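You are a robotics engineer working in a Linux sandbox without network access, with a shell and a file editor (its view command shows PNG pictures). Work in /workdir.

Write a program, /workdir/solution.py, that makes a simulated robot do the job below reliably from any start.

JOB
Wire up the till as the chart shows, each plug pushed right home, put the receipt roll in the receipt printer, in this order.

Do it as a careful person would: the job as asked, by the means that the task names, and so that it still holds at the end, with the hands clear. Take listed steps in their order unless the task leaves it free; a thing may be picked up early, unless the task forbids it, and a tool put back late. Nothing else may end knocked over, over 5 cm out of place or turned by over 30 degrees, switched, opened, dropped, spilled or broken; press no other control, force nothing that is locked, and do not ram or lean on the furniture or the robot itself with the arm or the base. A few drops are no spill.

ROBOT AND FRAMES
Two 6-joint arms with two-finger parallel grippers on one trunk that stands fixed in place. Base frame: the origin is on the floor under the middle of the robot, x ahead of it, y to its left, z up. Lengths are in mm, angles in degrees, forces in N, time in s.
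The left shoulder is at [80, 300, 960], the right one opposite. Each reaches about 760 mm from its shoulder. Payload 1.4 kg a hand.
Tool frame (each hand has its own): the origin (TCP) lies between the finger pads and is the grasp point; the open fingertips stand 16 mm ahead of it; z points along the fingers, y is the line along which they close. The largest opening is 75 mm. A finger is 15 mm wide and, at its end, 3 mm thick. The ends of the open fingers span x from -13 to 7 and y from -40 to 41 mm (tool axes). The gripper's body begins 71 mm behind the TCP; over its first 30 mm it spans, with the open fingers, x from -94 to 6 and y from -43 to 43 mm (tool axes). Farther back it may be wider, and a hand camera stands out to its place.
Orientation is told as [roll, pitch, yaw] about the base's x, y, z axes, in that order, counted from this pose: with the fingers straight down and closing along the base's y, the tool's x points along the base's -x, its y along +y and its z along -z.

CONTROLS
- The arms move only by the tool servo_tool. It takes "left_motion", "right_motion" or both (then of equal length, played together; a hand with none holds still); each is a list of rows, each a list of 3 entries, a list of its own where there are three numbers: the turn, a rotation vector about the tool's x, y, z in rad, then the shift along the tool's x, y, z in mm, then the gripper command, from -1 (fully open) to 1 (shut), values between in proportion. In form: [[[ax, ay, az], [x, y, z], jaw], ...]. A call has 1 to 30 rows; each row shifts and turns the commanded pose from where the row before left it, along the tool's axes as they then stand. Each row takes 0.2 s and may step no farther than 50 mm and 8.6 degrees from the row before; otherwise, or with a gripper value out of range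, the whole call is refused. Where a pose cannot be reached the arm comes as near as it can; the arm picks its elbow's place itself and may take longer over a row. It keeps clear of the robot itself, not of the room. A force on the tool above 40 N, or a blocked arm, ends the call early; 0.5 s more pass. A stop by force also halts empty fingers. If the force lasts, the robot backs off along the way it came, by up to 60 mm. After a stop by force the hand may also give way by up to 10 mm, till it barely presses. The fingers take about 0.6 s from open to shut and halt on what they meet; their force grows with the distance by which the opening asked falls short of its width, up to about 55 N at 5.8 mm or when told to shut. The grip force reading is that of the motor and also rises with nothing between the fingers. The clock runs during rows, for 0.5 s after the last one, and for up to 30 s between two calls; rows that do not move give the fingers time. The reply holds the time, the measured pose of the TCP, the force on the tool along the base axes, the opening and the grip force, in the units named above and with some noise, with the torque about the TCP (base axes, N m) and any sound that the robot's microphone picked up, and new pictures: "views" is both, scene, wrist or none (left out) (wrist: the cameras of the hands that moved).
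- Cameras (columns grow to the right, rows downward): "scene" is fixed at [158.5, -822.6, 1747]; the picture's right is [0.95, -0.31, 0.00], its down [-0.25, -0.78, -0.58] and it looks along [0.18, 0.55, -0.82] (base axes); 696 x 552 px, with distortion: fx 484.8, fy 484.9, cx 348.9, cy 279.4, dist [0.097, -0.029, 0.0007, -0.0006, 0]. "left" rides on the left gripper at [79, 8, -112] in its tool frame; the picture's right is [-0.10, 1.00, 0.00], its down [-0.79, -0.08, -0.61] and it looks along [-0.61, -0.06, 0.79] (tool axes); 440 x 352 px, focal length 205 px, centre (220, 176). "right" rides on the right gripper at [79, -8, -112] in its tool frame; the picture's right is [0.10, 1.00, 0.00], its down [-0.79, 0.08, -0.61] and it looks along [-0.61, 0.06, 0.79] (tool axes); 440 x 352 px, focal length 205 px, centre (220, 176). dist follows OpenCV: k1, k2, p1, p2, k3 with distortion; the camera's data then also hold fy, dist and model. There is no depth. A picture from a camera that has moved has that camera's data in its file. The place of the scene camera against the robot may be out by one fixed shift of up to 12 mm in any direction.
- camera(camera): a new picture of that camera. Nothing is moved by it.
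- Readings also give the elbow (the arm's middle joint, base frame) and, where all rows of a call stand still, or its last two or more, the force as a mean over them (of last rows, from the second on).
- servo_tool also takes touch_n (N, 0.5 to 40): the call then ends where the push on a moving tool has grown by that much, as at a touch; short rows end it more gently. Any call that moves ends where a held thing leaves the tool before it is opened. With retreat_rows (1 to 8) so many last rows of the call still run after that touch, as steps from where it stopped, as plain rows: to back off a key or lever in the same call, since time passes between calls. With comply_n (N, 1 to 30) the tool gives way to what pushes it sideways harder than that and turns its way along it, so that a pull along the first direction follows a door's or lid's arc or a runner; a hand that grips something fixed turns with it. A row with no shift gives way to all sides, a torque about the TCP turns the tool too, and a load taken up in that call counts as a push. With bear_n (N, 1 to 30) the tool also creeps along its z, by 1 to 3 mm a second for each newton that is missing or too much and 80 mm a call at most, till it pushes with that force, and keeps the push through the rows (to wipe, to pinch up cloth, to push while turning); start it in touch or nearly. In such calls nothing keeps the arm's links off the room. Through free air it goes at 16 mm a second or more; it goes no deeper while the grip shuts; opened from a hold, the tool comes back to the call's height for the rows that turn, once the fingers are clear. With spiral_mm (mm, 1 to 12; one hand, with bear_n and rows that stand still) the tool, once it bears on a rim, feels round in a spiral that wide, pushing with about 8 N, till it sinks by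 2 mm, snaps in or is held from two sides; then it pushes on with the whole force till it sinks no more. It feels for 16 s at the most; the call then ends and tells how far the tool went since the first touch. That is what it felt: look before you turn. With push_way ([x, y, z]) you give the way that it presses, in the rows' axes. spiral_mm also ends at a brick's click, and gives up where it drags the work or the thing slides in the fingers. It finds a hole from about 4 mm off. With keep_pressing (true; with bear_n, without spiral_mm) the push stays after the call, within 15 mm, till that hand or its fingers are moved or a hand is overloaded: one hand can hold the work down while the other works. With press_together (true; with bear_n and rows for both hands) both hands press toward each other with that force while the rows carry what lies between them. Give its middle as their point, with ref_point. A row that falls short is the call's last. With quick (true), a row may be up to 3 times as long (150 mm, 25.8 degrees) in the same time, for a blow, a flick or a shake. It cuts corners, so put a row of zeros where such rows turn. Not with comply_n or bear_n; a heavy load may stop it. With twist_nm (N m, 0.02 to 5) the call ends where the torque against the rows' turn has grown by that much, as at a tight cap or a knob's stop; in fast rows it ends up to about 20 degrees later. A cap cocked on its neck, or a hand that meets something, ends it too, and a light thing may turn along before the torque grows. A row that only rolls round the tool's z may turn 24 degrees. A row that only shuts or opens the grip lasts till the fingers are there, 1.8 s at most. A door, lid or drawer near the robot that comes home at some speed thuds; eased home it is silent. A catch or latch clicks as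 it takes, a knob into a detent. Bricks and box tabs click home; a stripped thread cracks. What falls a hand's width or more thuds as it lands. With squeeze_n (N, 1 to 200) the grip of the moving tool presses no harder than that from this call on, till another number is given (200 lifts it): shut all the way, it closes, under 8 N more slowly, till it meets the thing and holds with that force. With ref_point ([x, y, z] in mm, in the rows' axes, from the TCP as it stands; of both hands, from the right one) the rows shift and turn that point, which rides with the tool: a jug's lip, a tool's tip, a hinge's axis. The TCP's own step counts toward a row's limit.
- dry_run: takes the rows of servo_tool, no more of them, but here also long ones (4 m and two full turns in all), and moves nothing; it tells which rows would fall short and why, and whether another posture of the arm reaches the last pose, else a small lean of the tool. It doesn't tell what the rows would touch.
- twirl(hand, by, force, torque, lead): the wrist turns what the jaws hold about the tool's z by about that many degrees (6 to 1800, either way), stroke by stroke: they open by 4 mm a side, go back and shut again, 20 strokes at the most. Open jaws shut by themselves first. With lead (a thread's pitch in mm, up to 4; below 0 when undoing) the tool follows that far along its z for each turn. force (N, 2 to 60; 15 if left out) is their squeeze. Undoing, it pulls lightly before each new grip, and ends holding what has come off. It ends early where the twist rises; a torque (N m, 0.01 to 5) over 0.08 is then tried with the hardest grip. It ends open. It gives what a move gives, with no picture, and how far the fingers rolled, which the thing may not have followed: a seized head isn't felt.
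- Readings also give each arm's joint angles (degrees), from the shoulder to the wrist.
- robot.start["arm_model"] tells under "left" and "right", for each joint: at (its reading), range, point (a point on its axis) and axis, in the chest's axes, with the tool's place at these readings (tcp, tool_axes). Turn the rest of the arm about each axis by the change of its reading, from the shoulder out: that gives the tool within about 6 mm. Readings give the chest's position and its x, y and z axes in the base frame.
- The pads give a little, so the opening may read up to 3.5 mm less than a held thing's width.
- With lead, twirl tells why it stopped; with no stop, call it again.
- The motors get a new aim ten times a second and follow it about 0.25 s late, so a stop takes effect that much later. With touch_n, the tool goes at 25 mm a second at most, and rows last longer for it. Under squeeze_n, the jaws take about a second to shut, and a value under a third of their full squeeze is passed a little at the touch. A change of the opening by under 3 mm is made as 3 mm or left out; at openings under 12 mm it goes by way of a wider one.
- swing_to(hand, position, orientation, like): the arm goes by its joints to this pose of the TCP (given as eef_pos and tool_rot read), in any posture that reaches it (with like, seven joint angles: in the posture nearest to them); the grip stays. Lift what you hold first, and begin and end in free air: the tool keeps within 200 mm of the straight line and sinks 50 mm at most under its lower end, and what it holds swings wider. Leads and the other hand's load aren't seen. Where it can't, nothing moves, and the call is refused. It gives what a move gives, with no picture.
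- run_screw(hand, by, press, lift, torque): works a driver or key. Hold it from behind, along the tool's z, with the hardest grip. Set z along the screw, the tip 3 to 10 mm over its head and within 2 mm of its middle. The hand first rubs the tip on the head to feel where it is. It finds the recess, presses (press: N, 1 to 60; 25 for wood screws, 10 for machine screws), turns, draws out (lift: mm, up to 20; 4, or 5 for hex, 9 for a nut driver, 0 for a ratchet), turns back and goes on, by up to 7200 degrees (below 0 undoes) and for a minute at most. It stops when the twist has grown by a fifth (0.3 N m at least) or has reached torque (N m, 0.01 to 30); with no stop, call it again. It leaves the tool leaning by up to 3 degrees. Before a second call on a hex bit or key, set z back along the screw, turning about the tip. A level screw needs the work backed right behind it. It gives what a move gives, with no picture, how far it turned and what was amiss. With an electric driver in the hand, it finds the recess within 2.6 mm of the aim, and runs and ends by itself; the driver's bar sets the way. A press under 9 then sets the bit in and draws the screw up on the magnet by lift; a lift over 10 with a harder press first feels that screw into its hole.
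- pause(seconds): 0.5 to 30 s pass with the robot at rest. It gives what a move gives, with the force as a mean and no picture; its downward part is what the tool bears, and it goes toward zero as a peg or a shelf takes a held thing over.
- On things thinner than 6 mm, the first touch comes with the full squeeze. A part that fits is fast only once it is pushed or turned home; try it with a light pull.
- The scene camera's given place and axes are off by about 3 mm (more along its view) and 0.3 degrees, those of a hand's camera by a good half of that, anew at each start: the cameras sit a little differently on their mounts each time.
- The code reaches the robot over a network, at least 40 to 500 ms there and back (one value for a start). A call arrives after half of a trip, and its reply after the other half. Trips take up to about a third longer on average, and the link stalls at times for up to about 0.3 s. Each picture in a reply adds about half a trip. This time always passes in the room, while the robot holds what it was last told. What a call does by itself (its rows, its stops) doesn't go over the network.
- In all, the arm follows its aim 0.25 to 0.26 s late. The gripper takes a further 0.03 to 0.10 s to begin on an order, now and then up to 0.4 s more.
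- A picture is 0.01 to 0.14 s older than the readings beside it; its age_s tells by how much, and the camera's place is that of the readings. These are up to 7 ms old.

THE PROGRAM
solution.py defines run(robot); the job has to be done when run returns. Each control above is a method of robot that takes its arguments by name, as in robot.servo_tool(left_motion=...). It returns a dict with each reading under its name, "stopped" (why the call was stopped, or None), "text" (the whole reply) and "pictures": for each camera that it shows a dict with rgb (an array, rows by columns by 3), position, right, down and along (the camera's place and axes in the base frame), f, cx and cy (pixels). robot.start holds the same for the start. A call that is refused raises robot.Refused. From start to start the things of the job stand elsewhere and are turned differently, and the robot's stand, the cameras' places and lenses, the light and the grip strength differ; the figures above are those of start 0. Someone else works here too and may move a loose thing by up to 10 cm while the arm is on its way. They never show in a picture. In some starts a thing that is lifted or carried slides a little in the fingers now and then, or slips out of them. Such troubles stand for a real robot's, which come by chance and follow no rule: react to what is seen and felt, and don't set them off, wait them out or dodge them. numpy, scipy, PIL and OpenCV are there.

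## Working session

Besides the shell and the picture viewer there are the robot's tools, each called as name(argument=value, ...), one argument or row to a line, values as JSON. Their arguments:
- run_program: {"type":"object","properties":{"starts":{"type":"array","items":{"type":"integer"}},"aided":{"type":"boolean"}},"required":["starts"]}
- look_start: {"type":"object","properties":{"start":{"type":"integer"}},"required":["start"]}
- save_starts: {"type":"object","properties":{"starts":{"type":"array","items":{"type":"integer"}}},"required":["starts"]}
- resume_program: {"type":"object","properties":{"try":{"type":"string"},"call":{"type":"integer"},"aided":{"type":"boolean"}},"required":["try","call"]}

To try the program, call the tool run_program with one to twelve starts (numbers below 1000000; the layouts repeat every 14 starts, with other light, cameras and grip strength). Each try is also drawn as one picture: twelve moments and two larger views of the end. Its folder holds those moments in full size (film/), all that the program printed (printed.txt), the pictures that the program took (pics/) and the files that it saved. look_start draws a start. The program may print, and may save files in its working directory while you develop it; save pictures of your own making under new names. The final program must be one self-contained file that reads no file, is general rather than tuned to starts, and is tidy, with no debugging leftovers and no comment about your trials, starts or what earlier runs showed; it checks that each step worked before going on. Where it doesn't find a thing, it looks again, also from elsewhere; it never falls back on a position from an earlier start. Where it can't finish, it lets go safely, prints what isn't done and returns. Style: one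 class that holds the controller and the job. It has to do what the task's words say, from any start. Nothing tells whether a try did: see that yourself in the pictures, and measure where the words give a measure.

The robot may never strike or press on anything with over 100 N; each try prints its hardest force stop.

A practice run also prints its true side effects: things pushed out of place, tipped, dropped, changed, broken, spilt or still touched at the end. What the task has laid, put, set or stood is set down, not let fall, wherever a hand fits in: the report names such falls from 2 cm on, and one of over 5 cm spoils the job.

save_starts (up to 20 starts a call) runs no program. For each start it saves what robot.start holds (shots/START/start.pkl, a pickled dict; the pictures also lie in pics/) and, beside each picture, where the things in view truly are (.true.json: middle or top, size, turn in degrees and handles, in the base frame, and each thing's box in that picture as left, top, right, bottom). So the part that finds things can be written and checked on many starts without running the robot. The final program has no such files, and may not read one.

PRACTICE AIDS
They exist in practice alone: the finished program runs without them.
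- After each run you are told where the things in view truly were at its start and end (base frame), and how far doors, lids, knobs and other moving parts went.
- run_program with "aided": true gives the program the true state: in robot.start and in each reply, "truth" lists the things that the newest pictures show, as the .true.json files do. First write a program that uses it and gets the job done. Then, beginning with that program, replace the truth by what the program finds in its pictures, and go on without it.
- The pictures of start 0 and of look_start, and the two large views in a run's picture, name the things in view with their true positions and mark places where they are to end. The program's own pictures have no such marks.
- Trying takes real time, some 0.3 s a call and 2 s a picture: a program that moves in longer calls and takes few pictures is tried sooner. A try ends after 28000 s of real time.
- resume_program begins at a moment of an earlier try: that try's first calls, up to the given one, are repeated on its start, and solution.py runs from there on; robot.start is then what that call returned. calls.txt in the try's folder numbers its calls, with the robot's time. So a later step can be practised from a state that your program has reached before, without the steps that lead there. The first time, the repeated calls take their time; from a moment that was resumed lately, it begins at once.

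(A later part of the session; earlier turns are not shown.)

```bash
cd /workdir; cat src/e_core.py
```

```text
# ---------------------------------------------------------------- the robot and its job

JOINTS = [0, 1, 3, 4, 5, 6]  # the readings that belong to real joints
SLACK = np.array([0.3, 1.05, 0.9, 0.85, 0.7, 0.68])  # degrees a joint trails its aim, through friction
STIFFNESS = np.array([80.0, 80.0, 80.0, 10.0, 10.0, 10.0])  # N m per rad
SPARE = np.array([6, 6, 10, 6, 6, 6])  # degrees that a planned posture keeps from the joints' limits
NOSE = np.array([-15.0, 0.0, 29.0])  # about where a held plug's nose is in the tool frame
STILL = 4  # rows that let an arm come to rest
AHEAD, DOWN = np.array([1.0, 0, 0]), np.array([0, 0, -1.0])

# The order keeps each low socket free of hanging leads until it has its plug.
ORDER = ["receipt printer", "till PRINTER", "power supply", "till POWER", "cash drawer",
         "till DRAWER", "card reader", "till CARDS", "scanner", "till SCANNER"]
# The pushes that drive a plug home, in N: ever harder, and to one side or another to free it where it binds.
PUSHES = np.array([(8, 0, 0), (15, 0, 0), (21, 0, 0), (25, 0, -2), (28, 0, -4), (29, 0, 3), (30, 3, -1), (31, -3, -1)], float)
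HANGING = 340.0  # the height of the top of a lead that hangs free
HOME_WITHIN = 3.5  # mm that a plug may seem to stand out when it is right home
PATIENCE = 10  # setbacks at one step before it is given up

# How the hand is turned against a thing, how much wider the fingers stand than it, and where on it they land.
Grip = namedtuple("Grip", "tilt lean skew room slide lift")


class Setback(Exception):
    """A step did not work."""


def is_plain(grip):
    return abs(grip.lean) < 5 and not grip.lift


def tool_reading(reply, name):
    return frame(reply[name + "_eef_pos"], euler(*reply[name + "_tool_rot"]) @ FINGERS_DOWN)


class TillJob:
    def __init__(self, robot):
        self.robot, self.reply, self.in_doubt = robot, robot.start, False
        self.arms = [self.make_arm(name, first) for name, first in (("left", 6), ("right", 21))]
        self.take(robot.start)
        for arm in self.arms:
            arm.aim = arm.rest = arm.joints
        self.rough = self.till = np.eye(4)  # the till in the base frame: first guess and best estimate
        self.errors, self.fixes, self.fit = np.zeros(len(ERROR_SPREAD)), [], None
        self.plugs, self.roll, self.roll_loaded = [], None, False
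        self.setbacks, self.boldness, self.dice = Counter(), 0, np.random.default_rng(0)
        self.litter = {colour: np.zeros(TABLE_GRID.shape[:2], np.float32) for colour in PAINT}

    def make_arm(self, name, first):
        start = self.robot.start
        model, chest = start["arm_model"][name], np.array(start["chest position"])
        axes, limits = np.array(model["axis"])[JOINTS], np.array(model["range"])[JOINTS].T
        limits[0, 2] = max(limits[0, 2], 22)  # the elbow is never quite stretched
        arm = SimpleNamespace(
            name=name, side=1 if name == "left" else -1, axes=axes / np.linalg.norm(axes, axis=1)[:, None],
            points=np.array(model["point"])[JOINTS] + chest, zero=np.array(model["at"])[JOINTS],
            limits=limits, tool=frame(model["tcp"] + chest, Rotation.from_matrix(np.transpose(model["tool_axes"])).as_matrix()),
            joints=np.array(start[name + "_joint angles"])[JOINTS],
            errors=slice(first, first + 15), travel=0.0, opening=FULL_OPENING, width=FULL_OPENING, held=None,
            table=np.array([-0.2, 0.15]), ready=False, parked=False)
        arm.mount = inverse(tool_reading(start, name)) @ make_view(start["pictures"][name]).pose
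        return arm

    # ------------------------------------------------------------ where the hands truly are

    def model(self, arm, joints, drift=0):
        """The hand's and its camera's pose, and how the camera's changes with the errors and the joints."""
        offsets, stand, mount = np.split(self.errors[arm.errors], [6, 9])
        tool, jacobian = forward(arm, joints + offsets + drift)
        hand = inverse(self.till) @ shifted(tool, stand)
        camera = hand @ nudged(arm.mount, mount)

        def at_camera(axes, pivot):
            change = np.kron(np.eye(2), axes)
            change[:3, 3:] = np.radians(np.cross(axes.T, camera[:3, 3] - pivot)).T
            return change

        by_joints = at_camera(self.till[:3, :3].T, hand[:3, 3]) @ jacobian
        by_errors = np.zeros((6, len(self.errors)))
        by_errors[:, :6] = -at_camera(self.till[:3, :3].T, 0)
        by_errors[:, arm.errors] = np.hstack([by_joints, -by_errors[:, :3], np.kron(np.eye(2), hand[:3, :3])])
        return hand, camera, by_errors, by_joints

    def likeness(self, arm, joints, travel):
        """Covariance of the joints' leftover error in this posture with that at each fix."""
        apart = np.linalg.norm([fix.joints - joints for fix in self.fixes], axis=1)
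        since = np.abs([fix.travel - travel for fix in self.fixes])
        return ([fix.arm is arm for fix in self.fixes]
                * (DRIFT ** 2 * np.exp(-(apart / 50) ** 2 / 2) + PLAY ** 2 * np.exp(-since / 15)))

    def calibrate(self):
        """Fit the till's place and the arms' errors to all camera poses measured so far."""
        self.fixes = self.fixes[-120:]
        likeness = np.kron([self.likeness(fix.arm, fix.joints, fix.travel) for fix in self.fixes], np.ones((6, 6)))
        for _ in range(3 if len(self.fixes) < 12 else 1):
            _, cameras, by_errors, by_joints = zip(*(self.model(fix.arm, fix.joints) for fix in self.fixes))
            misses = np.concatenate([difference(fix.pose, camera) for fix, camera in zip(self.fixes, cameras)])
            by_errors, by_joints = np.vstack(by_errors), np.vstack(by_joints)
            trust = np.linalg.inv((by_errors * ERROR_SPREAD ** 2) @ by_errors.T + likeness * (by_joints @ by_joints.T)
                                  + block_diag(*(fix.noise for fix in self.fixes)))
            weights = trust @ (misses + by_errors @ self.errors)
            self.errors = ERROR_SPREAD ** 2 * (weights @ by_errors)
            self.till = nudged(self.rough, self.errors[:6])
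        self.fit = SimpleNamespace(by_errors=by_errors, by_joints=by_joints, trust=trust, weights=weights)

    def drift(self, arm, joints):
        if not self.fixes:
            return np.zeros(6)
        travel = arm.travel + np.linalg.norm(joints - arm.joints)
        return np.repeat(self.likeness(arm, joints, travel), 6) * self.fit.weights @ self.fit.by_joints

    def hand(self, arm, joints=None):
        joints = arm.joints if joints is None else joints
        return self.model(arm, joints, self.drift(arm, joints))[0]

    def joints_for(self, arm, pose, near=None, spare=SPARE):
        """The joint readings at which the hand is truly at this pose, or None if it is out of reach."""
        offsets, stand, _ = np.split(self.errors[arm.errors], [6, 9])
        goal, (low, high) = shifted(self.till @ pose, -stand), arm.limits + np.outer([1, -1], spare)
        if near is None:
            wrist = carry(goal, [-43, 0, -240]) - arm.points[0]
            near = np.clip([-arm.side * np.degrees(np.arctan2(wrist[1], wrist[0])), 25, 90, 30, 90, 0] - offsets, low, high)
        joints, miss = solve_joints(arm, goal, near + offsets, offsets + [np.minimum(low, near - 1), np.maximum(high, near + 1)])
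        return None if miss > 0.5 else joints - offsets - self.drift(arm, joints - offsets)

    def look(self, arm):
        """Take a picture with a hand's camera; the sockets in it improve the calibration."""
        self.drive(arm, [], still=1, views="wrist")
        view = make_view(self.reply["pictures"][arm.name])
        view.hand, view.pose, by_errors, by_joints = self.model(arm, arm.joints, self.drift(arm, arm.joints))
        view.table = arm.table
        if arm.held:
            self.sight_held(view, arm.held)
        self.mask_gripper(view, arm)
        unmarked = view.free.copy()
        for thing in filter(None, self.plugs + [self.roll]):
            pose = view.pose @ thing.in_camera if thing is arm.held else thing.pose
            if carry(inverse(view.pose), pose[:3, 3])[2] > 60:
                for part in parts_of(thing.kind):
                    cover(view.free, project(view, carry(pose, part)), 1 if thing is arm.held else 2)
        covariance = ((by_errors * ERROR_SPREAD ** 2) @ by_errors.T + (DRIFT ** 2 + PLAY ** 2) * by_joints @ by_joints.T
                      + spread(0.3, 0.3, 0.3, 0.1, 0.1, 0.1))
        if self.fixes:
            shared = ((by_errors * ERROR_SPREAD ** 2) @ self.fit.by_errors.T
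                      + by_joints @ self.fit.by_joints.T * np.repeat(self.likeness(arm, arm.joints, arm.travel), 6))
            covariance -= shared @ self.fit.trust @ shared.T
        view.marks, pose, noise = track(view, covariance)
        if view.marks:
            self.fixes.append(SimpleNamespace(arm=arm, joints=arm.joints, travel=arm.travel, pose=pose, noise=noise))
            self.calibrate()
            view.hand, view.pose, _, _ = self.model(arm, arm.joints, self.drift(arm, arm.joints))
        view.free, view.mount = unmarked, inverse(view.hand) @ view.pose
        hue = table_hue(view)
        view.table = arm.table = arm.table if hue is None else hue
        return view

    @staticmethod
    def sight_held(view, thing):
        """Measure how a thing sits in the fingers; the middle one of the last sightings counts."""
        view.free[GRIPPER_ROW:] = 0
        loose = spread(4, 2, 4, 0.5, 0.5, 0.5) if thing.kind == "roll" else spread(1, 3, 3, 0.5, 5, 0.5)
        fit = best_fit(fit_outline(view, view.pose @ nudged(thing.gripped, [0, shift, 0, 0, 0, 0]), thing.kind,
                                   loose, (6, 3, 2, 1.5)) for shift in (0, -3, 3))
        if fit.share > 0.4:
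            thing.sightings = thing.sightings[-2:] + [inverse(view.pose) @ fit.pose]
            thing.in_camera = sorted(thing.sightings, key=lambda pose: -pose[1, 0])[len(thing.sightings) // 2]

    @staticmethod
    def mask_gripper(view, arm):
        """Mask the fingers; a thing between them tells more closely where they are."""
        view.free[GRIPPER_ROW:] = 0
        middle, margin = ((arm.mount @ arm.held.in_camera)[1, 3], 2) if arm.held else (0, 5)
        for finger in finger_corners(arm.width):
            cover(view.free, project(view, finger + [0, middle, 0], arm.mount), margin)

    def in_hand(self, arm):
        """The pose of the held thing in the tool frame."""
        return nudged(arm.mount, self.errors[arm.errors][9:]) @ arm.held.in_camera

    # ------------------------------------------------------------ moving

    def take(self, reply):
        """Note the readings of a reply."""
        self.reply = reply
        self.in_doubt |= "heard: pop" in reply["text"]
        for arm in self.arms:
            rounded = np.array(reply[arm.name + "_joint angles"])[JOINTS]
            joints = solve_joints(arm, tool_reading(reply, arm.name), rounded)[0]
            arm.travel += max(0.0, np.linalg.norm(joints - arm.joints) - 0.15)
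            arm.joints, arm.width = joints, reply[arm.name + "_width"]

    def drive(self, arm, aims, still=STILL, **options):
        """Lead the joints' aims through these values; False if the robot stopped on the way."""
        jaw, rows, aims = 1 - 2 * arm.opening / FULL_OPENING, [], list(aims) or [arm.aim]
        pose = forward(arm, arm.aim)[0]
        for aim in aims + aims[-1:] * (still - 1):
            for step in between(pose, forward(arm, aim)[0], 45, 8):
                move, pose = inverse(pose) @ step, step
                rows.append([turn_vector(move[:3, :3]).tolist(), move[:3, 3].tolist(), jaw])
        arm.aim = aims[-1]
        for first in range(0, len(rows), 30):
            try:
                self.take(self.robot.servo_tool(**{arm.name + "_motion": rows[first:first + 30]}, **options))
            except self.robot.Refused as refusal:
                arm.aim = arm.joints
                raise Setback(f"a move was refused ({refusal})") from refusal
            if self.reply["stopped"] or "commanded pose" in self.reply["text"]:
                arm.aim = arm.joints
                break
        if arm.held and arm.width < arm.held.width - 4:
            raise Setback(f"the {arm.held.kind} slipped out of the fingers")
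        return arm.aim is aims[-1]

    def follow(self, arm, poses, pace=30.0):
        """Move the hand through these poses at pace mm a row, leading each joint by its slack.

        Where a joint lands short, its aim is taken to lie a little short too."""
        pose, joints, lead, aims = self.hand(arm), arm.joints, np.clip(arm.aim - arm.joints, -SLACK, SLACK), []
        for goal in poses:
            for pose in between(pose, goal, pace, pace / 5):
                following = self.joints_for(arm, pose, joints, 1)
                if following is None or np.abs(following - joints).max() > 30:
                    raise Setback("a pose is out of reach")
                change, joints = following - joints, following
                lead = np.where(abs(change) > 0.03, np.sign(change) * SLACK, lead)
                aims.append(joints + lead)
        if not self.drive(arm, aims):
            raise Setback(f"the arm was stopped ({self.reply['stopped']})")
        arm.aim = arm.aim - 0.3 * np.clip(joints - arm.joints, -2, 2) * (abs(change) > 0.2)

    def joint_step(self, arm, joints, step):
        """The change of the joints that nudges the hand by a small step."""
        jacobian = forward(arm, joints)[1]
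        step = np.kron(np.eye(2), self.till[:3, :3]) @ step
        return np.linalg.solve(jacobian.T @ jacobian + 1e-3 * np.eye(6), jacobian.T @ step)

    def give(self, arm, joints, force):
        """How far each joint's aim has to lead for a force on a plug's nose in the fingers."""
        tool, jacobian = forward(arm, joints)
        force = self.till[:3, :3] @ force
        load = np.r_[np.degrees(force), np.cross(tool[:3, :3] @ NOSE, force)]
        return np.degrees(load @ jacobian / 1000 / STIFFNESS)

    def stance(self, arm, goal, way):
        """The joints at a goal, and their change for each mm along way."""
        joints = self.joints_for(arm, goal, arm.joints, 1)
        if joints is None:
            raise Setback("a pose is out of reach")
        return joints, self.joint_step(arm, joints, np.r_[way, 0, 0, 0])

    def settle(self, arm, goal, way, within, tries, beyond=0.0, force=0.0):
        """Run up to a pose along way, again and again, until the hand lands within so many mm of it.

        Every joint arrives from the same side each time. With beyond, the run is aimed so much farther,
        to end in touch, and then leans on with the force; only the miss across the way counts."""
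        for _ in range(tries):
            joints, advance = self.stance(arm, shifted(goal, way * beyond), way)
            lead, back = np.copysign(SLACK, advance), np.copysign(np.maximum(abs(advance) * (7 + 1.5 * beyond), 0.2), advance)
            aims = [joints - back - 1.3 * lead] * 2 + [joints - back + 0.3 * lead]
            aims += [joints + lead - back * share for share in (0.75, 0.5, 0.25, 0, 0)]
            aims += [aims[-1] + self.give(arm, joints, share * force * way) for share in (0.5, 1) if force]
            if not self.drive(arm, aims):
                raise Setback(f"the arm was stopped ({self.reply['stopped']})")
            miss = difference(goal, self.hand(arm))
            if beyond:
                miss = np.r_[miss[:3] - way * (miss[:3] @ way), 0, 0, 0]
            arm.aim = arm.aim - 0.5 * np.clip(self.joint_step(arm, joints, miss), -2, 2)
            if np.linalg.norm(miss) < within:
                return

    def press(self, arm, goal, force):
        """Push toward a pose with a pulse of this force, keeping the soft wrist straight."""
        size = np.linalg.norm(force)
        joints, advance = self.stance(arm, goal, force / size)
        ramp = np.r_[min(2.5, size / 4):size:4.5] / size
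        shares = np.r_[ramp, 1, 1, 1, ramp[::-1]]
        self.drive(arm, joints + np.copysign(SLACK, advance) + np.outer(shares, self.give(arm, joints, force)))

    def set_jaws(self, arm, opening, **options):
        arm.opening = opening
        self.drive(arm, [], still=6, **options)

    # ------------------------------------------------------------ finding a way

    def obstacles(self, arm):
        """Boxes round what this arm's hand has to keep clear of."""
        boxes = [box[:2] for box in DEVICES.values()] + BACKGROUND
        boxes += [SOCKETS[plug.socket][1] + np.array([(-42, -9, -7), (0, 9, 7)]) for plug in self.plugs if plug.socket]
        other = self.arms[arm is self.arms[0]]
        bodies = [(carry(self.hand(other, other.rest), hand_balls(20)[:, :3]), 40)]
        if self.roll and self.roll is not arm.held:
            bodies.append((carry(self.roll.pose, parts_of("roll")[0]), 1))
        return np.array(boxes + [(points.min(0) - margin, points.max(0) + margin) for points, margin in bodies])

    def clearances(self, arm, poses, opening, load=np.zeros((0, 3)), boxes=None):
        """The distance of the hand and its load from the obstacles, at each of these poses."""
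        balls = np.vstack([hand_balls(opening), np.c_[load, np.zeros(len(load))]])
        boxes = self.obstacles(arm) if boxes is None else boxes
        return np.array([(box_distance(carry(pose, balls[:, :3])[:, None], boxes[:, 0], boxes[:, 1]) - balls[:, 3:]).min()
                         for pose in poses])

    def reaches(self, arm, poses, joints=None):
        """Whether the arm can pass through these poses, without a jump of its joints and with its wrist clear."""
        lows, highs = np.transpose([box[:2] for box in DEVICES.values()], (1, 0, 2))
        for pose in poses:
            before, joints = joints, self.joints_for(arm, pose, joints)
            if joints is None or (before is not None and np.abs(joints - before).max() > 30):
                return False
            tool, _, points = linkage(arm, joints)
            if box_distance(carry(pose @ inverse(tool), points[3:5])[:, None], lows, highs).min() < WRIST_RADIUS:
                return False
        return True

    def travel(self, arm, goal, height=150.0, pull=(0, 0, 0)):
        """Take the hand to a pose by a short free way that crosses at this height or more.

        pull shifts the top of the first rise, so that a lead in the hand stays slack."""
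        start, opening = self.hand(arm), max(arm.width, arm.opening)
        load = carry(self.in_hand(arm), np.vstack(parts_of(arm.held.kind))) if arm.held else np.zeros((0, 3))
        ends = self.clearances(arm, [start, goal], opening, load)
        ways = []
        for level, back, share, upright in product(height + np.array([0, 45, 90]), (1000, -70, -130), (1, 0), (0, 1)):
            if share == 0 and not np.any(pull):
                continue
            up, over = (shifted(pose, [min(0, back - pose[0, 3]), 0, max(0, level - pose[2, 3])])
                        for pose in (shifted(start, np.multiply(pull, share)), goal))
            middle = (up[:3, 3] + over[:3, 3]) / 2
            stops = [start, up] + [frame(middle, hand_axes(self.bearing(arm, middle), 25))] * upright + [over, goal]
            way = [pose for a, b in zip(stops, stops[1:]) for pose in between(a, b, 30, 6)]
            ways.append((len(way) + 10 * (1 - share), way))
        boxes, rated = self.obstacles(arm), []
        for length, way in sorted(ways, key=lambda item: item[0]):
            if rated and length > min(rated)[0]:
                break
            apart = np.linalg.norm([[pose[:3, 3] - end[:3, 3] for end in (start, goal)] for pose in way], axis=2)
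            wanted = np.minimum((ends - 2 + 0.1 * apart).min(1), 18)
            lack = (wanted - self.clearances(arm, way, opening, load, boxes)).max()
            if lack < 10 and self.reaches(arm, way, arm.joints):
                rated.append((length + 4 * max(lack, 0), len(rated), way))
        if not rated:
            raise Setback("there is no free way")
        arm.parked = False
        self.follow(arm, min(rated)[2])

    def bearing(self, arm, point):
        """The direction of a point from the arm's shoulder."""
        way = point - carry(inverse(self.till), arm.points[0])
        return np.degrees(np.arctan2(way[1], way[0]))

    def park(self, arm):
        """Draw an arm back to its own side."""
        for out in (460, 380, 320, 260):
            pose = inverse(self.till) @ frame((280, arm.side * out, TABLE_HEIGHT + 200), FINGERS_DOWN)
            joints = self.joints_for(arm, pose)
            if not arm.parked and joints is not None and self.clearances(arm, [pose], 20)[0] > 20:
                self.travel(arm, pose, 170)
                arm.parked, arm.rest = True, joints

    def turn_to(self, arm):
        """Make room for this arm to work."""
        self.park(self.arms[arm is self.arms[0]])
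```

```bash
cd /workdir; cat src/a_model.py; cat dev/dbg.py
```

```text
"""Wire up the till as its chart shows, then put the receipt roll in the printer.

Lengths are in mm. Poses are 4 x 4 matrices, given in the till's frame unless named otherwise:
its origin is on the table under the till's POWER socket, x points into the devices, y to the
left and z up. A plug's own x points along its nose, from the middle of its body.
"""
from collections import Counter, namedtuple
from contextlib import suppress
from itertools import islice, product
from types import SimpleNamespace

import cv2
import numpy as np
from scipy.linalg import block_diag
from scipy.spatial.transform import Rotation
from scipy.special import ndtr

# ---------------------------------------------------------------- what the things are like

TABLE_HEIGHT = 740.0
LIGHT, DARK = (170, 175, 175), (42, 43, 47)
PAINT = {"white": (225, 225, 220), "yellow": (225, 185, 25), "red": (185, 40, 40),
         "green": (35, 130, 60), "blue": (38, 88, 195)}
HOLE = {"white": (5.5, 5.5), "yellow": (12.8, 8.8), "red": (12.8, 8.8), "green": (13, 5.4), "blue": (13, 5.4)}

# The chart joins the two sockets of each colour. Name: colour, place, shade of the face.
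SOCKETS = {
    "till POWER": ("white", np.array([0, -0.4, 103]), LIGHT),
    "till PRINTER": ("yellow", np.array([0, -50.2, 103]), LIGHT),
    "till DRAWER": ("red", np.array([0, -100, 103]), LIGHT),
    "till CARDS": ("green", np.array([0, -149.8, 103]), LIGHT),
    "till SCANNER": ("blue", np.array([0, -199.6, 103]), LIGHT),
    "power supply": ("white", np.array([0, 235, 30]), DARK),
    "receipt printer": ("yellow", np.array([0, 130, 40]), DARK),
    "cash drawer": ("red", np.array([0, -160, 40]), DARK),
    "card reader": ("green", np.array([0, -305, 40]), LIGHT),
    "scanner": ("blue", np.array([0, -415, 40]), DARK),
}

# Outer boxes of the bolted-down devices: low corner, high corner, shade.
DEVICES = {
    "power supply": ((0, 200, 0), (110, 270, 58), DARK),
    "receipt printer": ((0, 72, 0), (160, 188, 74), DARK),
    "cash drawer": ((0, -240, 0), (330, 40, 80), DARK),
    "till": ((0, -235, 80), (135, 35, 146), LIGHT),
    "card reader": ((0, -342, 0), (125, -266, 68), LIGHT),
    "scanner": ((0, -458, 0), (90, -372, 80), DARK),
    "scanner's head": ((15, -458, 80), (90, -372, 150), DARK),
}
# The screen and the chart, the power supply's switch, the wall, and the table less a skin that fingertips may touch.
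BACKGROUND = [((200, -240, 0), (500, 500, 450)), ((5, 270, 15), (40, 303, 45)),
              ((-300, 490, -740), (500, 600, 900)), ((-240, -900, -99), (500, 490, -5))]

# A plug's body: length, width, height and edge radius; then the length of its nose.
PLUG = {"white": (32, 13, 13, 2.0, 9), "yellow": (32, 16, 14, 2.0, 12), "red": (32, 16, 14, 2.0, 12),
        "green": (31, 17, 11, 1.5, 8.5), "blue": (31, 17, 11, 1.5, 8.5)}
SLEEVE, LEAD_LENGTH = 11.0, 300.0
ROLL_RADIUS, ROLL_WIDTH = 23.5, 57.0
BAY = np.array([54.0, 130.3, 63.5])  # the middle of a roll that lies in the printer

# ---------------------------------------------------------------- what the hand is like

# Corners of a finger in the tool frame, with y counted outward from its inner face.
FINGER = np.array([(7.5, 0, 14.5), (0, 0, 16.3), (-17, 0, 1), (-45, 0, -40), (-58, 0, -70), (14, 0, -70),
                   (7.5, 3, 14.5), (0, 3, 16.3), (14, 22, -70), (14, 22, -55), (-58, 22, -70)], float)
PAD = np.array([2.0, 0.0, 8.0])  # the middle of the patch with which the fingertips hold a plug
GRIPPER_ROW = 236  # a hand camera's picture shows only the gripper from this row on
FULL_OPENING, WRIST_RADIUS = 75.0, 68.0

# How far off these may be: the till's first guessed pose; then, for each arm, its joints' zeros,
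# its stand and its camera's mount. What is left of a joint's error drifts with posture, or is play.
ERROR_SPREAD = np.array([25, 25, 1.5, 0.1, 0.1, 5] + 2 * ([3] * 6 + [1.5] * 3 + [1.5] * 3 + [0.25] * 3))
DRIFT, PLAY = 0.25, 0.12

# ---------------------------------------------------------------- geometry

FINGERS_DOWN = np.diag([-1.0, 1.0, -1.0])


def frame(position=(0, 0, 0), axes=np.eye(3)):
    pose = np.eye(4)
    pose[:3, :3], pose[:3, 3] = axes, position
    return pose


def inverse(pose):
    return frame(-pose[:3, 3] @ pose[:3, :3], pose[:3, :3].T)


def carry(pose, points):
    return np.asarray(points) @ pose[:3, :3].T + pose[:3, 3]


def shifted(pose, shift):
    return frame(pose[:3, 3] + shift, pose[:3, :3])


def turn(vector):
    """The rotation matrix of a rotation vector in radians."""
    return cv2.Rodrigues(np.array(vector, float))[0]


def turn_vector(axes):
    return Rotation.from_matrix(axes).as_rotvec()


def euler(roll=0.0, pitch=0.0, yaw=0.0):
    return Rotation.from_euler("xyz", [roll, pitch, yaw], degrees=True).as_matrix()


def heading(pose):
    return np.degrees(np.arctan2(pose[1, 0], pose[0, 0]))


def distance(pose, other):
    return np.linalg.norm(pose[:3, 3] - other[:3, 3])


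def nudged(pose, step):
    """The pose shifted by step[:3] and turned about its origin by step[3:] degrees."""
    return frame(pose[:3, 3] + step[:3], turn(np.radians(step[3:])) @ pose[:3, :3])


def difference(goal, pose):
    """The step that nudges pose onto goal."""
    return np.r_[goal[:3, 3] - pose[:3, 3], np.degrees(turn_vector(goal[:3, :3] @ pose[:3, :3].T))]


def between(start, goal, shift, angle):
    """Evenly spaced poses after start up to goal, at most shift mm and angle degrees apart."""
    step = difference(goal, start)
    count = max(1, int(np.ceil(max(np.linalg.norm(step[:3]) / shift, np.linalg.norm(step[3:]) / angle))))
    return [nudged(start, step * (i + 1) / count) for i in range(count)]


def spread(*deviations):
    """The covariance of independent errors."""
    return np.diag(np.square(deviations, dtype=float))


def lattice(*axes):
    return np.stack(np.meshgrid(*axes, indexing="ij"), -1).astype(float)


def box_distance(points, low, high):
    """Signed distance of the points from a box."""
    outside = np.maximum(np.subtract(low, points), np.subtract(points, high))
    return np.linalg.norm(np.maximum(outside, 0), axis=-1) + np.minimum(outside.max(-1), 0)


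def linkage(arm, joints):
    """The tool's pose in the base frame at these joint angles, with each joint's axis and a point on it."""
    axes, shift, hinges, points = np.eye(3), np.zeros(3), [], []
    for axis, point, angle in zip(arm.axes, arm.points, np.radians(joints - arm.zero)):
        hinges.append(axes @ axis)
        points.append(axes @ point + shift)
        step = turn(axis * angle)
        shift, axes = shift + axes @ (point - step @ point), axes @ step
    return frame(shift, axes) @ arm.tool, np.array(hinges), np.array(points)


def forward(arm, joints):
    """The tool's pose at these joint angles, and its change with each angle (per degree)."""
    pose, hinges, points = linkage(arm, joints)
    return pose, np.vstack([np.radians(np.cross(hinges, pose[:3, 3] - points)).T, hinges.T])


def solve_joints(arm, goal, joints, limits=(-360, 360)):
    """Joint angles near the given ones for a tool pose in the base frame, and the miss that remains."""
    scale = np.array([1, 1, 1, 3, 3, 3.0])
    for _ in range(25):
        pose, jacobian = forward(arm, joints)
        miss, jacobian = difference(goal, pose) * scale, jacobian * scale[:, None]
        if np.abs(miss).max() < 0.003:
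            break
        step = np.linalg.solve(jacobian.T @ jacobian + 0.01 * np.eye(6), jacobian.T @ miss)
        joints = np.clip(joints + step * min(1, 25 / np.abs(step).max()), *limits)
    return joints, np.linalg.norm(miss)


def hand_axes(yaw=0.0, tilt=0.0, lean=0.0):
    """The hand's axes with its fingers tilted forward, then leant to the left, then turned."""
    return euler(lean, 0, yaw) @ euler(pitch=-tilt) @ FINGERS_DOWN


def finger_corners(opening):
    """The corners of the two fingers in the tool frame."""
    return np.array([(FINGER + [0, opening / 2, 0]) * [1, side, 1] for side in (1, -1)])


def hand_balls(opening):
    """Centres and radii of balls that outline the hand, with its wrist and its camera, in the tool frame."""
    corners = finger_corners(opening)
    edges = [np.linspace(corners[:, a], corners[:, b], 6)
             for a, b in ((2, 3), (3, 4), (0, 5), (6, 9), (7, 10), (1, 2), (8, 10))]
    body = lattice(np.linspace(-94, 10, 9), np.linspace(-46, 46, 3), [-71, -101])
    rack = lattice(np.linspace(-94, -76, 5), [-30, 0, 30], [-51])
    points = np.vstack([np.reshape(part, (-1, 3)) for part in (edges, body, rack)])
    round_parts = [(-43, 0, -130, 36), (-43, 0, -170, 45), (-43, 0, -235, 48),
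                   (82, 0, -116, 24), (55, 0, -114, 10), (30, 0, -114, 10)]
    return np.vstack([np.c_[points, np.zeros(len(points))], round_parts])


def roll_of(pose):
    """How far a plug is tipped about its length, from -90 to 90 degrees."""
    return (np.degrees(np.arctan2(pose[2, 1], pose[2, 2])) + 90) % 180 - 90


def on_side(pose):
    return abs(roll_of(pose)) > 55


def girth(kind, pose):
    """How wide and how high a plug or the roll is as it lies at this pose."""
    if kind == "roll":
        return ROLL_WIDTH, 2 * ROLL_RADIUS
    return PLUG[kind][2:0:-1] if on_side(pose) else PLUG[kind][1:3]


def lying(kind, x, y, yaw, roll=0.0):
    """The pose of a plug on the table."""
    axes, (_, width, height, radius, _) = euler(roll, 0, yaw), PLUG[kind]
    return frame((x, y, abs(axes[2, 1:]) @ [width / 2 - radius, height / 2 - radius] + radius), axes)


def grip_pose(kind, pose, grip):
    """The hand's pose for a grip on a plug or the roll that lies at this pose."""
    axes = euler(yaw=heading(pose)) @ hand_axes(grip.skew, grip.tilt, grip.lean)
    hand = frame(carry(pose, (grip.slide, 0, 0)) - axes @ PAD, axes)
    if kind == "roll":
        return shifted(hand, [0, 0, grip.lift])
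    lowest = carry(hand, finger_corners(girth(kind, pose)[0] + grip.room))[..., 2].min()
    table = pose[2, 3] - lying(kind, 0, 0, 0, roll_of(pose))[2, 3]
    return shifted(hand, [0, 0, table + grip.lift - lowest])


def clamped(hand, pose):
    """How a thing at this pose sits in the tool frame once the fingers have shut on it and lined it up."""
    pose = inverse(hand) @ pose
    across = pose[:3, 1 + abs(pose[1, 1:3]).argmax()]
    swing = np.cross(across * np.sign(across[1]), [0, 1, 0])
    return frame(pose[:3, 3] * [1, 0, 1], turn(swing / np.sinc(np.arcsin(np.linalg.norm(swing)) / np.pi)) @ pose[:3, :3])


def seated(socket, depth, offset=(0, 0)):
    """The pose of a plug whose nose is so deep in a socket, or that far off it in y and z."""
    colour, place, _ = SOCKETS[socket]
    return frame(place + [depth - PLUG[colour][0] / 2 - PLUG[colour][4], *offset])



def loop_of(colour):
    """The box round a lead that hangs between its two sockets."""
    low, high = sorted(place[1] for paint, place, _ in SOCKETS.values() if paint == colour)
    return np.array([(-45 - 0.45 * np.sqrt(LEAD_LENGTH ** 2 - (high - low) ** 2), low - 35, -20), (0, high + 35, 105)])

# ======================================================== development only
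import pickle as _pk, time as _time, traceback as _tb
np.set_printoptions(precision=1,suppress=True,linewidth=220)
_LOG=[]; _F=open('dbg.txt','a',buffering=1); _N=[0]
def _s(a):
    if isinstance(a,(float,np.floating)): return '%.2f'%a
    if isinstance(a,np.ndarray): return '['+' '.join('%.1f'%x for x in a.ravel())+']'
    return str(a)
def say(*a): print('%4d'%_N[0],*map(_s,a),file=_F)
class Rec:
    def __init__(s,robot): s._r=robot; s.start=robot.start; s.Refused=robot.Refused; _LOG.append(('start',{},robot.start))
    def __getattr__(s,n):
        def f(**k):
            r=getattr(s._r,n)(**k); _N[0]+=1; _LOG.append((n,k,{a:b for a,b in r.items() if a!='pictures'}))
            extra=[l for l in r['text'].split('\n') if not l.startswith(('left_','right_','chest','time','stops so far','picture','{','left joints','right joints'))]
            if extra and n!='camera': say('!!',extra)
            return r
        return f
def pose6(T): return np.r_[T[:3,3],Rotation.from_matrix(T[:3,:3]).as_euler('xyz',degrees=True)].round(1)
def hand6(T): return pose6(T@frame(axes=FINGERS_DOWN))
def p3(T): return '(%.0f %.0f %.0f / %.0f)'%(*T[:3,3],heading(T))
def dump(): _pk.dump(_LOG,open('log.pkl','wb'))
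def wrap(name,before=None,after=None):
    old=getattr(TillJob,name)
    def f(self,*a,**k):
        x=before(self,*a,**k) if before else None; r=old(self,*a,**k)
        if after: after(self,r,x,*a,**k)
        return r
    setattr(TillJob,name,f)
def _after_look(self,v,before,arm,*a,**k):
    h=arm.held
    say('  look',arm.name[0],'marks',v.marks,hand6(v.hand),'corr',difference(v.hand,before)[:3],*(('held',_best[0],pose6(frame(axes=hand_axes(0,47))@self.in_hand(arm))) if h else ()))
    _LOG.append(('view',dict(arm=arm.name,n=_N[0],pose=v.pose,hand=v.hand,mount=v.mount,marks=v.marks,joints=arm.joints,width=arm.width,travel=arm.travel,till=self.till,nominal=arm.mount,table=v.table,
        fix=(self.fixes[-1].pose,self.fixes[-1].noise) if v.marks else None,held=h and (h.kind,h.in_camera,h.gripped),plugs=[(p.kind,p.pose,p.socket) for p in self.plugs],roll=self.roll and self.roll.pose),self.reply))
wrap('look',lambda s,arm,*a,**k:s.hand(arm),_after_look)
wrap('drive',lambda s,arm,*a,**k:(arm.joints,arm.aim),lambda s,r,x,arm,aims,*a,**k:_LOG.append(('drive',dict(n=_N[0],arm=arm.name,q0=x[0],a0=x[1],q=arm.joints,a=arm.aim,rows=len(aims)),None)))
def p4(T): return p3(T)+('R%.0f'%roll_of(T) if abs(roll_of(T))>3 else '')+('P%.0f'%np.degrees(-T[2,0]) if abs(T[2,0])>.06 else '')
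def g4(g): return '(t%g l%.0f k%g r%g s%g u%g)'%tuple(g)
wrap('note_table',None,lambda s,*a:say('  table',*['%s%s%.1f%s'%(p.kind[0],p4(p.pose),p.share,'' if p.fresh else '?') for p in s.plugs if not p.socket],'roll',s.roll and p3(s.roll.pose)))
_cur=[None]
wrap('attempt',lambda s,name,*a:_cur.__setitem__(0,name))
wrap('plan_shift',None,lambda s,r,*a:say('SHIFT',r and p3(r[2]),r and r[3]))
wrap('laying_way',None,lambda s,r,x,arm,so,place:r and say('LAY',p3(place),round(heading(r[3]@s.in_hand(arm)))))
def _state(s): _pk.dump({k:v for k,v in vars(s).items() if k not in('robot','reply')},open('state_%d.pkl'%_N[0],'wb'))
wrap('recover',lambda s,why:(_state(s),say('SETBACK',_cur[0],':',why,[a.width for a in s.arms])))
wrap('pick',lambda s,arm,plug,grip,**k:say('WORK',_cur[0],':',arm.name[0],plug.kind,p4(plug.pose),g4(grip)),lambda s,r,x,arm,thing,grip,**k:say('  picked w',arm.width,'prior',pose6(frame(axes=hand_axes(0,47))@s.in_hand(arm))))
_sock=[None]
def _nose(s,arm): return s.nose(arm)-SOCKETS[_sock[0]][1]
wrap('push_home',lambda s,arm,socket,*a:(_sock.__setitem__(0,socket),say('  aligned',_nose(s,arm))),lambda s,r,x,arm,socket,*a:say('HOME' if r else 'MISSED',socket))
wrap('press',None,lambda s,r,x,arm,goal,force:say('  press',int(force[0]),_nose(s,arm)) if arm.held and _sock[0] else 0)
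_fo=fit_outline; _best=[0]
def best_fit(fits):
    r=max(fits,key=lambda f:f.share); _best[0]=r.share; return r
wrap('inspect',None,lambda s,r,x,plug,view:say('  out',plug.socket,r,_best[0]))
def run(robot):
    j=TillJob(Rec(robot)); t=_time.time()
    try: (experiment if 'experiment' in globals() else TillJob.run)(j)
    except BaseException: say(_tb.format_exc()); raise
    finally: say('END',j.reply['time'],'real %.0f'%(_time.time()-t),'cpu %.0f'%_time.process_time(),{k:int(v) for k,v in j.setbacks.items() if v>=1}); dump()
wrap('check_bay',None,lambda s,r,x:say('BAY ok',_best[0]))
wrap('take_roll',lambda s:say('WORK roll',p3(s.roll.pose)),lambda s,r,x:say('  picked w',r.width))
_print=print
def print(*a,**k):
    if k or not str(a[0]).startswith('Setback'): _print(*a,**k)
```

```bash
cd /workdir; cat dev/brief.sh; for s in 5 0; do echo == $s; dev/brief.sh 016_start$s 220; done
```

```text
#!/bin/bash
# brief.sh run [width] : one line per step; clean steps are shortened
grep -v -E '^ *[0-9]+   (look|table|press|aligned)' /workdir/runs/$1/dbg.txt | grep -v "!! \['heard: snap[^]]*'\]$" | sed -E 's/ +/ /g' | awk '/WORK|END/{printf "\n"} {printf "%s |", $0}' | sed -E 's/\| ?[0-9]+ (aligned|HOME|MISSED|out|picked)/| \1/g; s/prior \[[^]]*\]//g; s/(HOME|MISSED|out) (till|cash|receipt|power|card) ?[A-Za-z]*/\1/g; s/(HOME|MISSED|out) scanner/\1/g; s/WORK //; s/SETBACK [^:]*: /SB /g; s/\| out -?[01]\.[0-9]+ [01]\.[0-9]+ //g; s/ \| picked w ([0-9.]+)0 +/ w\1 /; s/ \[[0-9.]+, [0-9.]+\]//g; s/(till|cash|receipt) //g; s/\(t43 l-?0 k0 r22 s-3 u0\)//; s/ \/ /\//g; s/MISSED/M/g; s/a [a-z]+ plug //g; s/hand out of reach, approached as far as the arm can//g;s/\| //g' | cut -c1-${2:-200}; echo
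== 5

 21 printer : l yellow (-56 15 7/-81)  w15.1 29 LAY (-135 381 7/90) 0 M HOME |
 56 PRINTER : l yellow (-132 382 7/67) (t48.5 l0 k0 r22 s-3 u0) w15.1 M M M M M HOME |
 147 power supply : l white (-175 -67 7/-80)R15  150 SB lies tipped |
 150 power supply : l white (-177 -69 6/-83) (t43 l0 k12 r22 s-3 u0) w12.2 158 LAY (-185 12 6/-90) 0 HOME |
 183 POWER : r white (-125 247 6/6)  185 SB is not where it was 193 SHIFT (-180 240 6/155) 0 |
 193 POWER : l white (-180 240 6/-175) (t35 l0 k180 r22 s0 u0) 195 !! ["left : row 10 (row 10: the arm would meet the robot's body; short by 4.0 mm and 0.0 degrees)"] 196 SB is not where it was |
 203 POWER : r white (-131 246 6/7)  205 SB is not where it was |
 213 POWER : r white (-125 246 6/5) (t43 l0 k0 r22 s1 u0) 215 SB is not where it was |
 223 POWER : r white (-126 245 6/6) (t43 l0 k0 r22 s1 u0) 225 SB is not where it was |
 233 POWER : r white (-127 245 6/6) (t43 l0 k0 r22 s1 u0) 235 SB is not where it was 243 SHIFT (-180 240 6/154) 0 |
 243 POWER : r white (-180 240 7/-176) (t20 l0 k180 r22 s0 u0) 245 SB is not where it was |
 253 POWER : l white (-133 244 6/6)  256 SB is not where it was |
 263 POWER : r white (-130 246 6/7)  265 SB is not where it was |
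 268 drawer : r red (-40 -480 6/-83) (t48.5 l0 k12 r22 s-7 u0) w15.1 276 LAY (-135 -411 7/-90) 20 HOME |
 293 DRAWER : r red (-157 -422 7/-85)  w14.8 HOME |
 315 card reader : r green (-169 -486 5/-86)  w15.6 322 LAY (-135 -556 6/-90) 0 HOME |
 341 CARDS : r green (-171 -564 6/-90)  w15.6 HOME |
 365 scanner : r blue (-94 -495 6/-101) (t43 l0 k0 r22 s-7 u0) w15.6 375 LAY (-135 -666 6/-90) 0 HOME |
 394 SCANNER : r blue (-127 -705 8/-78)  w15.6 HOME |
 437 END 1202.10 real 741 cpu 115 {'power supply': 1, 'POWER': 10} |

== 0
 23 SHIFT (-82 1 7/-88) 0 |
 23 printer : r yellow (-32 1 6/-88) (t20 l-18 k180 r22 s0 u4.5) w15.2 |
 37 printer : l yellow (-80 -5 7/-98) (t43 l0 k12 r22 s-3 u0) w15.2 47 LAY (-135 -71 7/-90) 0 HOME |
 68 PRINTER : r yellow (-163 -75 7/-58)  w15.0 HOME |
 91 power supply : l white (-71 416 7/93) (t35 l0 k-12 r22 s-3 u0) w12.2 98 LAY (-185 12 6/-90) 0 HOME |
 119 POWER : l white (-200 11 6/-81) (t43 l0 k0 r22 s-7 u0) w12.0 140 SB a pose is out of reach 144 !! ['stopped in row 14 (left hand): the arm was blocked; the commanded pose is now the measured one'] 146 !! ['stopped i
 165 PRINTER : r yellow (-133 -28 6/-24)  w15.2 HOME |
 192 POWER : l white (-187 -29 6/-113)  w12.0 210 SB a pose is out of reach |
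 217 POWER : l white (-196 -4 7/-112)R-12 (t43 l0 k12 r22 s-3 u0) 220 SB lies tipped |
 220 POWER : l white (-198 -8 8/-113)R-36 (t48.5 l-20 k0 r12 s-7 u0) 222 SB lies tipped |
 222 POWER : l white (-197 -5 9/-112)R42 (t48.5 l26 k12 r12 s-3 u0) 224 SB lies tipped |
 224 POWER : l white (-198 -7 9/-111)R-44 (t48.5 l-28 k12 r22 s-3 u0) 226 SB lies tipped |
 226 POWER : l white (-198 -5 10/-113)R44 (t48.5 l28 k0 r12 s-3 u0) w11.6 HOME |
 256 drawer : r red (-68 -419 7/-85) (t48.5 l0 k0 r22 s-7 u0) w15.2 264 LAY (-135 -411 7/-90) 20 HOME |
 283 DRAWER : r red (-188 -420 7/-93) (t43 l0 k0 r12 s1 u0) w15.2 HOME |
 308 card reader : r green (-176 -551 6/-84)  w15.6 315 LAY (-135 -556 6/-90) 0 M HOME |
 348 CARDS : r green (-188 -550 6/-88)  w15.8 HOME 371 SHIFT (-70 -456 6/-89) 0 |
 371 scanner : r blue (-24 -456 6/-89) (t0 l18 k0 r12 s0 u0) w17.2 |
 387 scanner : r blue (-73 -461 6/-92) (t43 l0 k12 r22 s-7 u0) w16.0 395 LAY (-135 -666 6/-90) 0 M HOME |
 424 SCANNER : r blue (-123 -662 6/-64)  w15.6 HOME |
 469 roll (-46 322 31/0) w56.8 490 BAY ok 0.84 |
 491 END 1464.50 real 917 cpu 108 {'POWER': 7} |
```

```bash
cd /workdir; for s in 2 3 4; do echo == $s; dev/brief.sh 016_start$s 200; done; ls runs/016_start5 runs/016_start5/film
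```

```text
== 2

 21 printer : l yellow (-100 283 7/98) (t43 l0 k-12 r22 s-3 u0) w15.0 29 LAY (-135 -121 7/-90) 0 HOME 49 SHIFT (-140 -124 7/-99) 0 |
 49 PRINTER : r yellow (-190 -124 7/-99) (t20 l0 k180 r22 s0 u4.5) w14.8 61 !! ['stopped in row 1 (right hand): the force on the tool passed its limit at 40 N (the readings are from after the stop); t
 64 PRINTER : l yellow (-140 -137 7/-92)  w15.1 M M HOME |
 111 power supply : l white (-186 379 7/94)R-15  113 SB lies tipped |
 113 power supply : l white (-188 377 8/96) (t43 l0 k0 r12 s-3 u0) w11.9 120 LAY (-185 12 6/-90) 0 HOME |
 140 POWER : l white (-191 -7 6/-85)R14  w11.9 HOME 166 SHIFT (-135 -202 7/93) 0 |
 166 drawer : r red (-35 -172 6/93) (t20 l-18 k0 r22 s0 u0) w15.0 |
 181 drawer : r red (-137 -199 7/106) (t48.5 l0 k-12 r22 s-7 u0) w15.3 188 LAY (-135 -411 7/-90) 20 HOME |
 207 DRAWER : r red (-196 -398 7/-84)  w15.5 HOME |
 230 card reader : r green (-159 -446 6/-58)  238 !! ['stopped in row 1 (right hand): the force on the tool passed its limit at 40 N (the readings are from after the stop); the commanded pose is now t
 242 card reader : r green (-160 -446 5/-59)  251 !! ['stopped in row 1 (right hand): the force on the tool passed its limit at 40 N (the readings are from after the stop); the commanded pose is now t
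 255 card reader : r green (-159 -446 5/-60)  w15.8 263 LAY (-135 -556 6/-90) 20 HOME |
 284 CARDS : r green (-170 -563 6/-90)  w15.8 HOME |
 306 scanner : r blue (-57 -513 6/-82) (t43 l0 k12 r22 s-7 u0) w15.7 315 LAY (-135 -666 6/-90) 0 HOME |
 333 SCANNER : r blue (-179 -631 6/-69)  w15.7 M M M HOME |
 415 roll (-46 323 30/-1) w56.8 435 BAY ok 0.92 |
 436 END 1179.70 real 722 cpu 82 {'power supply': 1, 'card reader': 2} |

== 3

 23 printer : l yellow (-138 373 7/99) (t43 l0 k0 r22 s1 u0) w15.0 31 LAY (-135 -121 7/-90) 0 HOME |
 51 PRINTER : r yellow (-144 -124 7/-74) (t35 l0 k12 r12 s-3 u0) w15.2 HOME 74 SHIFT (-175 216 7/73) 0 |
 74 power supply : l white (-175 96 6/103)R-14 (t20 l10 k180 r22 s0 u4.5) w12.0 88 SHIFT (-180 214 6/80) 0 |
 88 power supply : l white (-180 214 6/80)R-15 (t20 l10 k180 r22 s0 u4.5) w12.3 |
 102 power supply : l white (-182 214 6/79)R-18 (t35 l-9 k-12 r12 s-3 u4.5) 104 SB lies tipped |
 104 power supply : l white (-185 213 8/82) (t35 l0 k-12 r22 s-3 u0) w12.2 112 LAY (-185 12 6/-90) 0 HOME |
 132 POWER : l white (-199 8 6/-89)R13  w12.2 HOME 160 SHIFT (-70 -230 7/90) 0 |
 160 drawer : r red (-46 -200 7/90) (t35 l-18 k0 r22 s0 u0) w16.1 |
 173 drawer : r red (-75 -226 7/92) (t48.5 l0 k-12 r22 s-7 u0) w15.0 180 LAY (-110 -424 7/-90) 45 HOME 201 SHIFT (-113 -428 7/-79) 0 |
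 201 DRAWER : r red (-138 -428 7/-79) (t20 l0 k0 r22 s0 u4.5) w14.6 |
 216 DRAWER : r red (-110 -431 7/-79)  w15.0 HOME |
 239 card reader : r green (-200 -540 5/-94)  w15.8 247 LAY (-135 -556 6/-90) 20 HOME |
 267 CARDS : r green (-155 -541 6/-60)  w15.8 288 !! ["right : row 1 (row 1: the arm can't take that pose from this posture; short by 0.0 mm and 3.0 degrees)"] out inf 0.26 HOME |
 310 scanner : r blue (-163 -446 6/-99) (t43 l0 k0 r22 s-7 u0) w16.0 320 LAY (-135 -666 6/-90) 0 HOME |
 339 SCANNER : r blue (-151 -667 6/-90)  w16.1 M M M 392 !! ["right : row 1 (row 1: the arm can't take that pose from this posture; short by 0.0 mm and 3.0 degrees)"] HOME |
 416 roll (-45 326 31/-1) w56.8 436 BAY ok 0.68 |
 437 END 1352.00 real 808 cpu 112 {'power supply': 2} |

== 4

 21 printer : l yellow (-24 412 6/87) (t35 l0 k0 r22 s-7 u0) w15.2 29 LAY (-135 381 7/90) 0 HOME |
 50 PRINTER : l yellow (-191 292 7/44)R-13 (t43 l0 k0 r22 s1 u0) 57 SB the fingers missed 59 SHIFT (-134 243 7/105) 35.00 |
 59 PRINTER : l yellow (-184 303 8/45)R90 (t0 l0 k200 r22 s0 u4.5) 62 SB lies tipped 62 SHIFT (-89 420 7/106) 35.00 |
 62 PRINTER : l yellow (-189 300 10/76)R61 (t0 l18 k200 r12 s0 u4.5) 64 SB is not where it was |
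 66 PRINTER : l yellow (-189 299 7/79)R-15 (t43 l0 k-12 r22 s-3 u4.5) w15.2 M HOME 103 SHIFT (-165 369 6/82) 0 |
 103 power supply : l white (-165 369 6/82)R-18 (t20 l-10 k0 r22 s0 u4.5) w12.1 |
 116 power supply : l white (-169 371 7/84)  w12.1 123 LAY (-185 12 6/-90) 0 HOME 142 SHIFT (-195 -3 6/-93) 0 |
 142 POWER : l white (-233 27 7/-93) (t20 l0 k0 r22 s0 u4.5) w12.1 156 SHIFT (-195 2 6/-91) 0 |
 156 POWER : r white (-195 2 6/-91)R18 (t20 l-10 k180 r22 s0 u4.5) 159 SB lies tipped |
 159 POWER : l white (-197 0 7/-93) (t43 l0 k12 r22 s-3 u0) w12.1 out inf 0.24 HOME |
 192 drawer : r red (-66 -535 7/-94) (t48.5 l0 k12 r22 s-7 u0) w15.2 200 LAY (-160 -397 7/-90) 20 HOME |
 219 DRAWER : r red (-129 -399 7/-55) (t43 l0 k0 r22 s1 u0) 221 SB lies tipped |
 221 DRAWER : r red (-130 -401 11/-61)P-11  w15.2 239 !! ['stopped in row 9 (right hand): the arm was blocked (hand on something outside); the commanded pose is now the measured one'] 240 !! ['stopped
 263 card reader : r green (-181 -408 5/-88)R11 (t20 l10 k0 r22 s0 u4.5) w16.0 |
 276 card reader : r green (-182 -406 5/-91)  w16.0 284 LAY (-135 -556 6/-90) 20 HOME |
 303 CARDS : r green (-178 -561 6/-93)  w16.0 HOME |
 326 scanner : r blue (-123 -439 6/-86) (t43 l0 k0 r22 s-7 u0) w15.6 335 LAY (-135 -666 6/-90) 0 HOME |
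 354 SCANNER : r blue (-152 -649 6/-66)  w16.0 HOME |
 397 roll (-47 325 29/-1) w56.9 418 BAY ok 0.63 |
 419 END 1268.80 real 777 cpu 119 {'PRINTER': 3, 'POWER': 2, 'DRAWER': 1} |

runs/016_start5:
calls.txt
dbg.txt
film
film.png
log.pkl
pics
printed.txt
solution.py
state_150.pkl
state_185.pkl
state_196.pkl
state_205.pkl
state_215.pkl
state_225.pkl
state_235.pkl
state_245.pkl
state_256.pkl
state_265.pkl

runs/016_start5/film:
00_0s.png
01_48s.png
02_87s.png
03_134s.png
04_189s.png
05_268s.png
06_422s.png
07_585s.png
08_764s.png
09_896s.png
10_1047s.png
11_1202s.png
```

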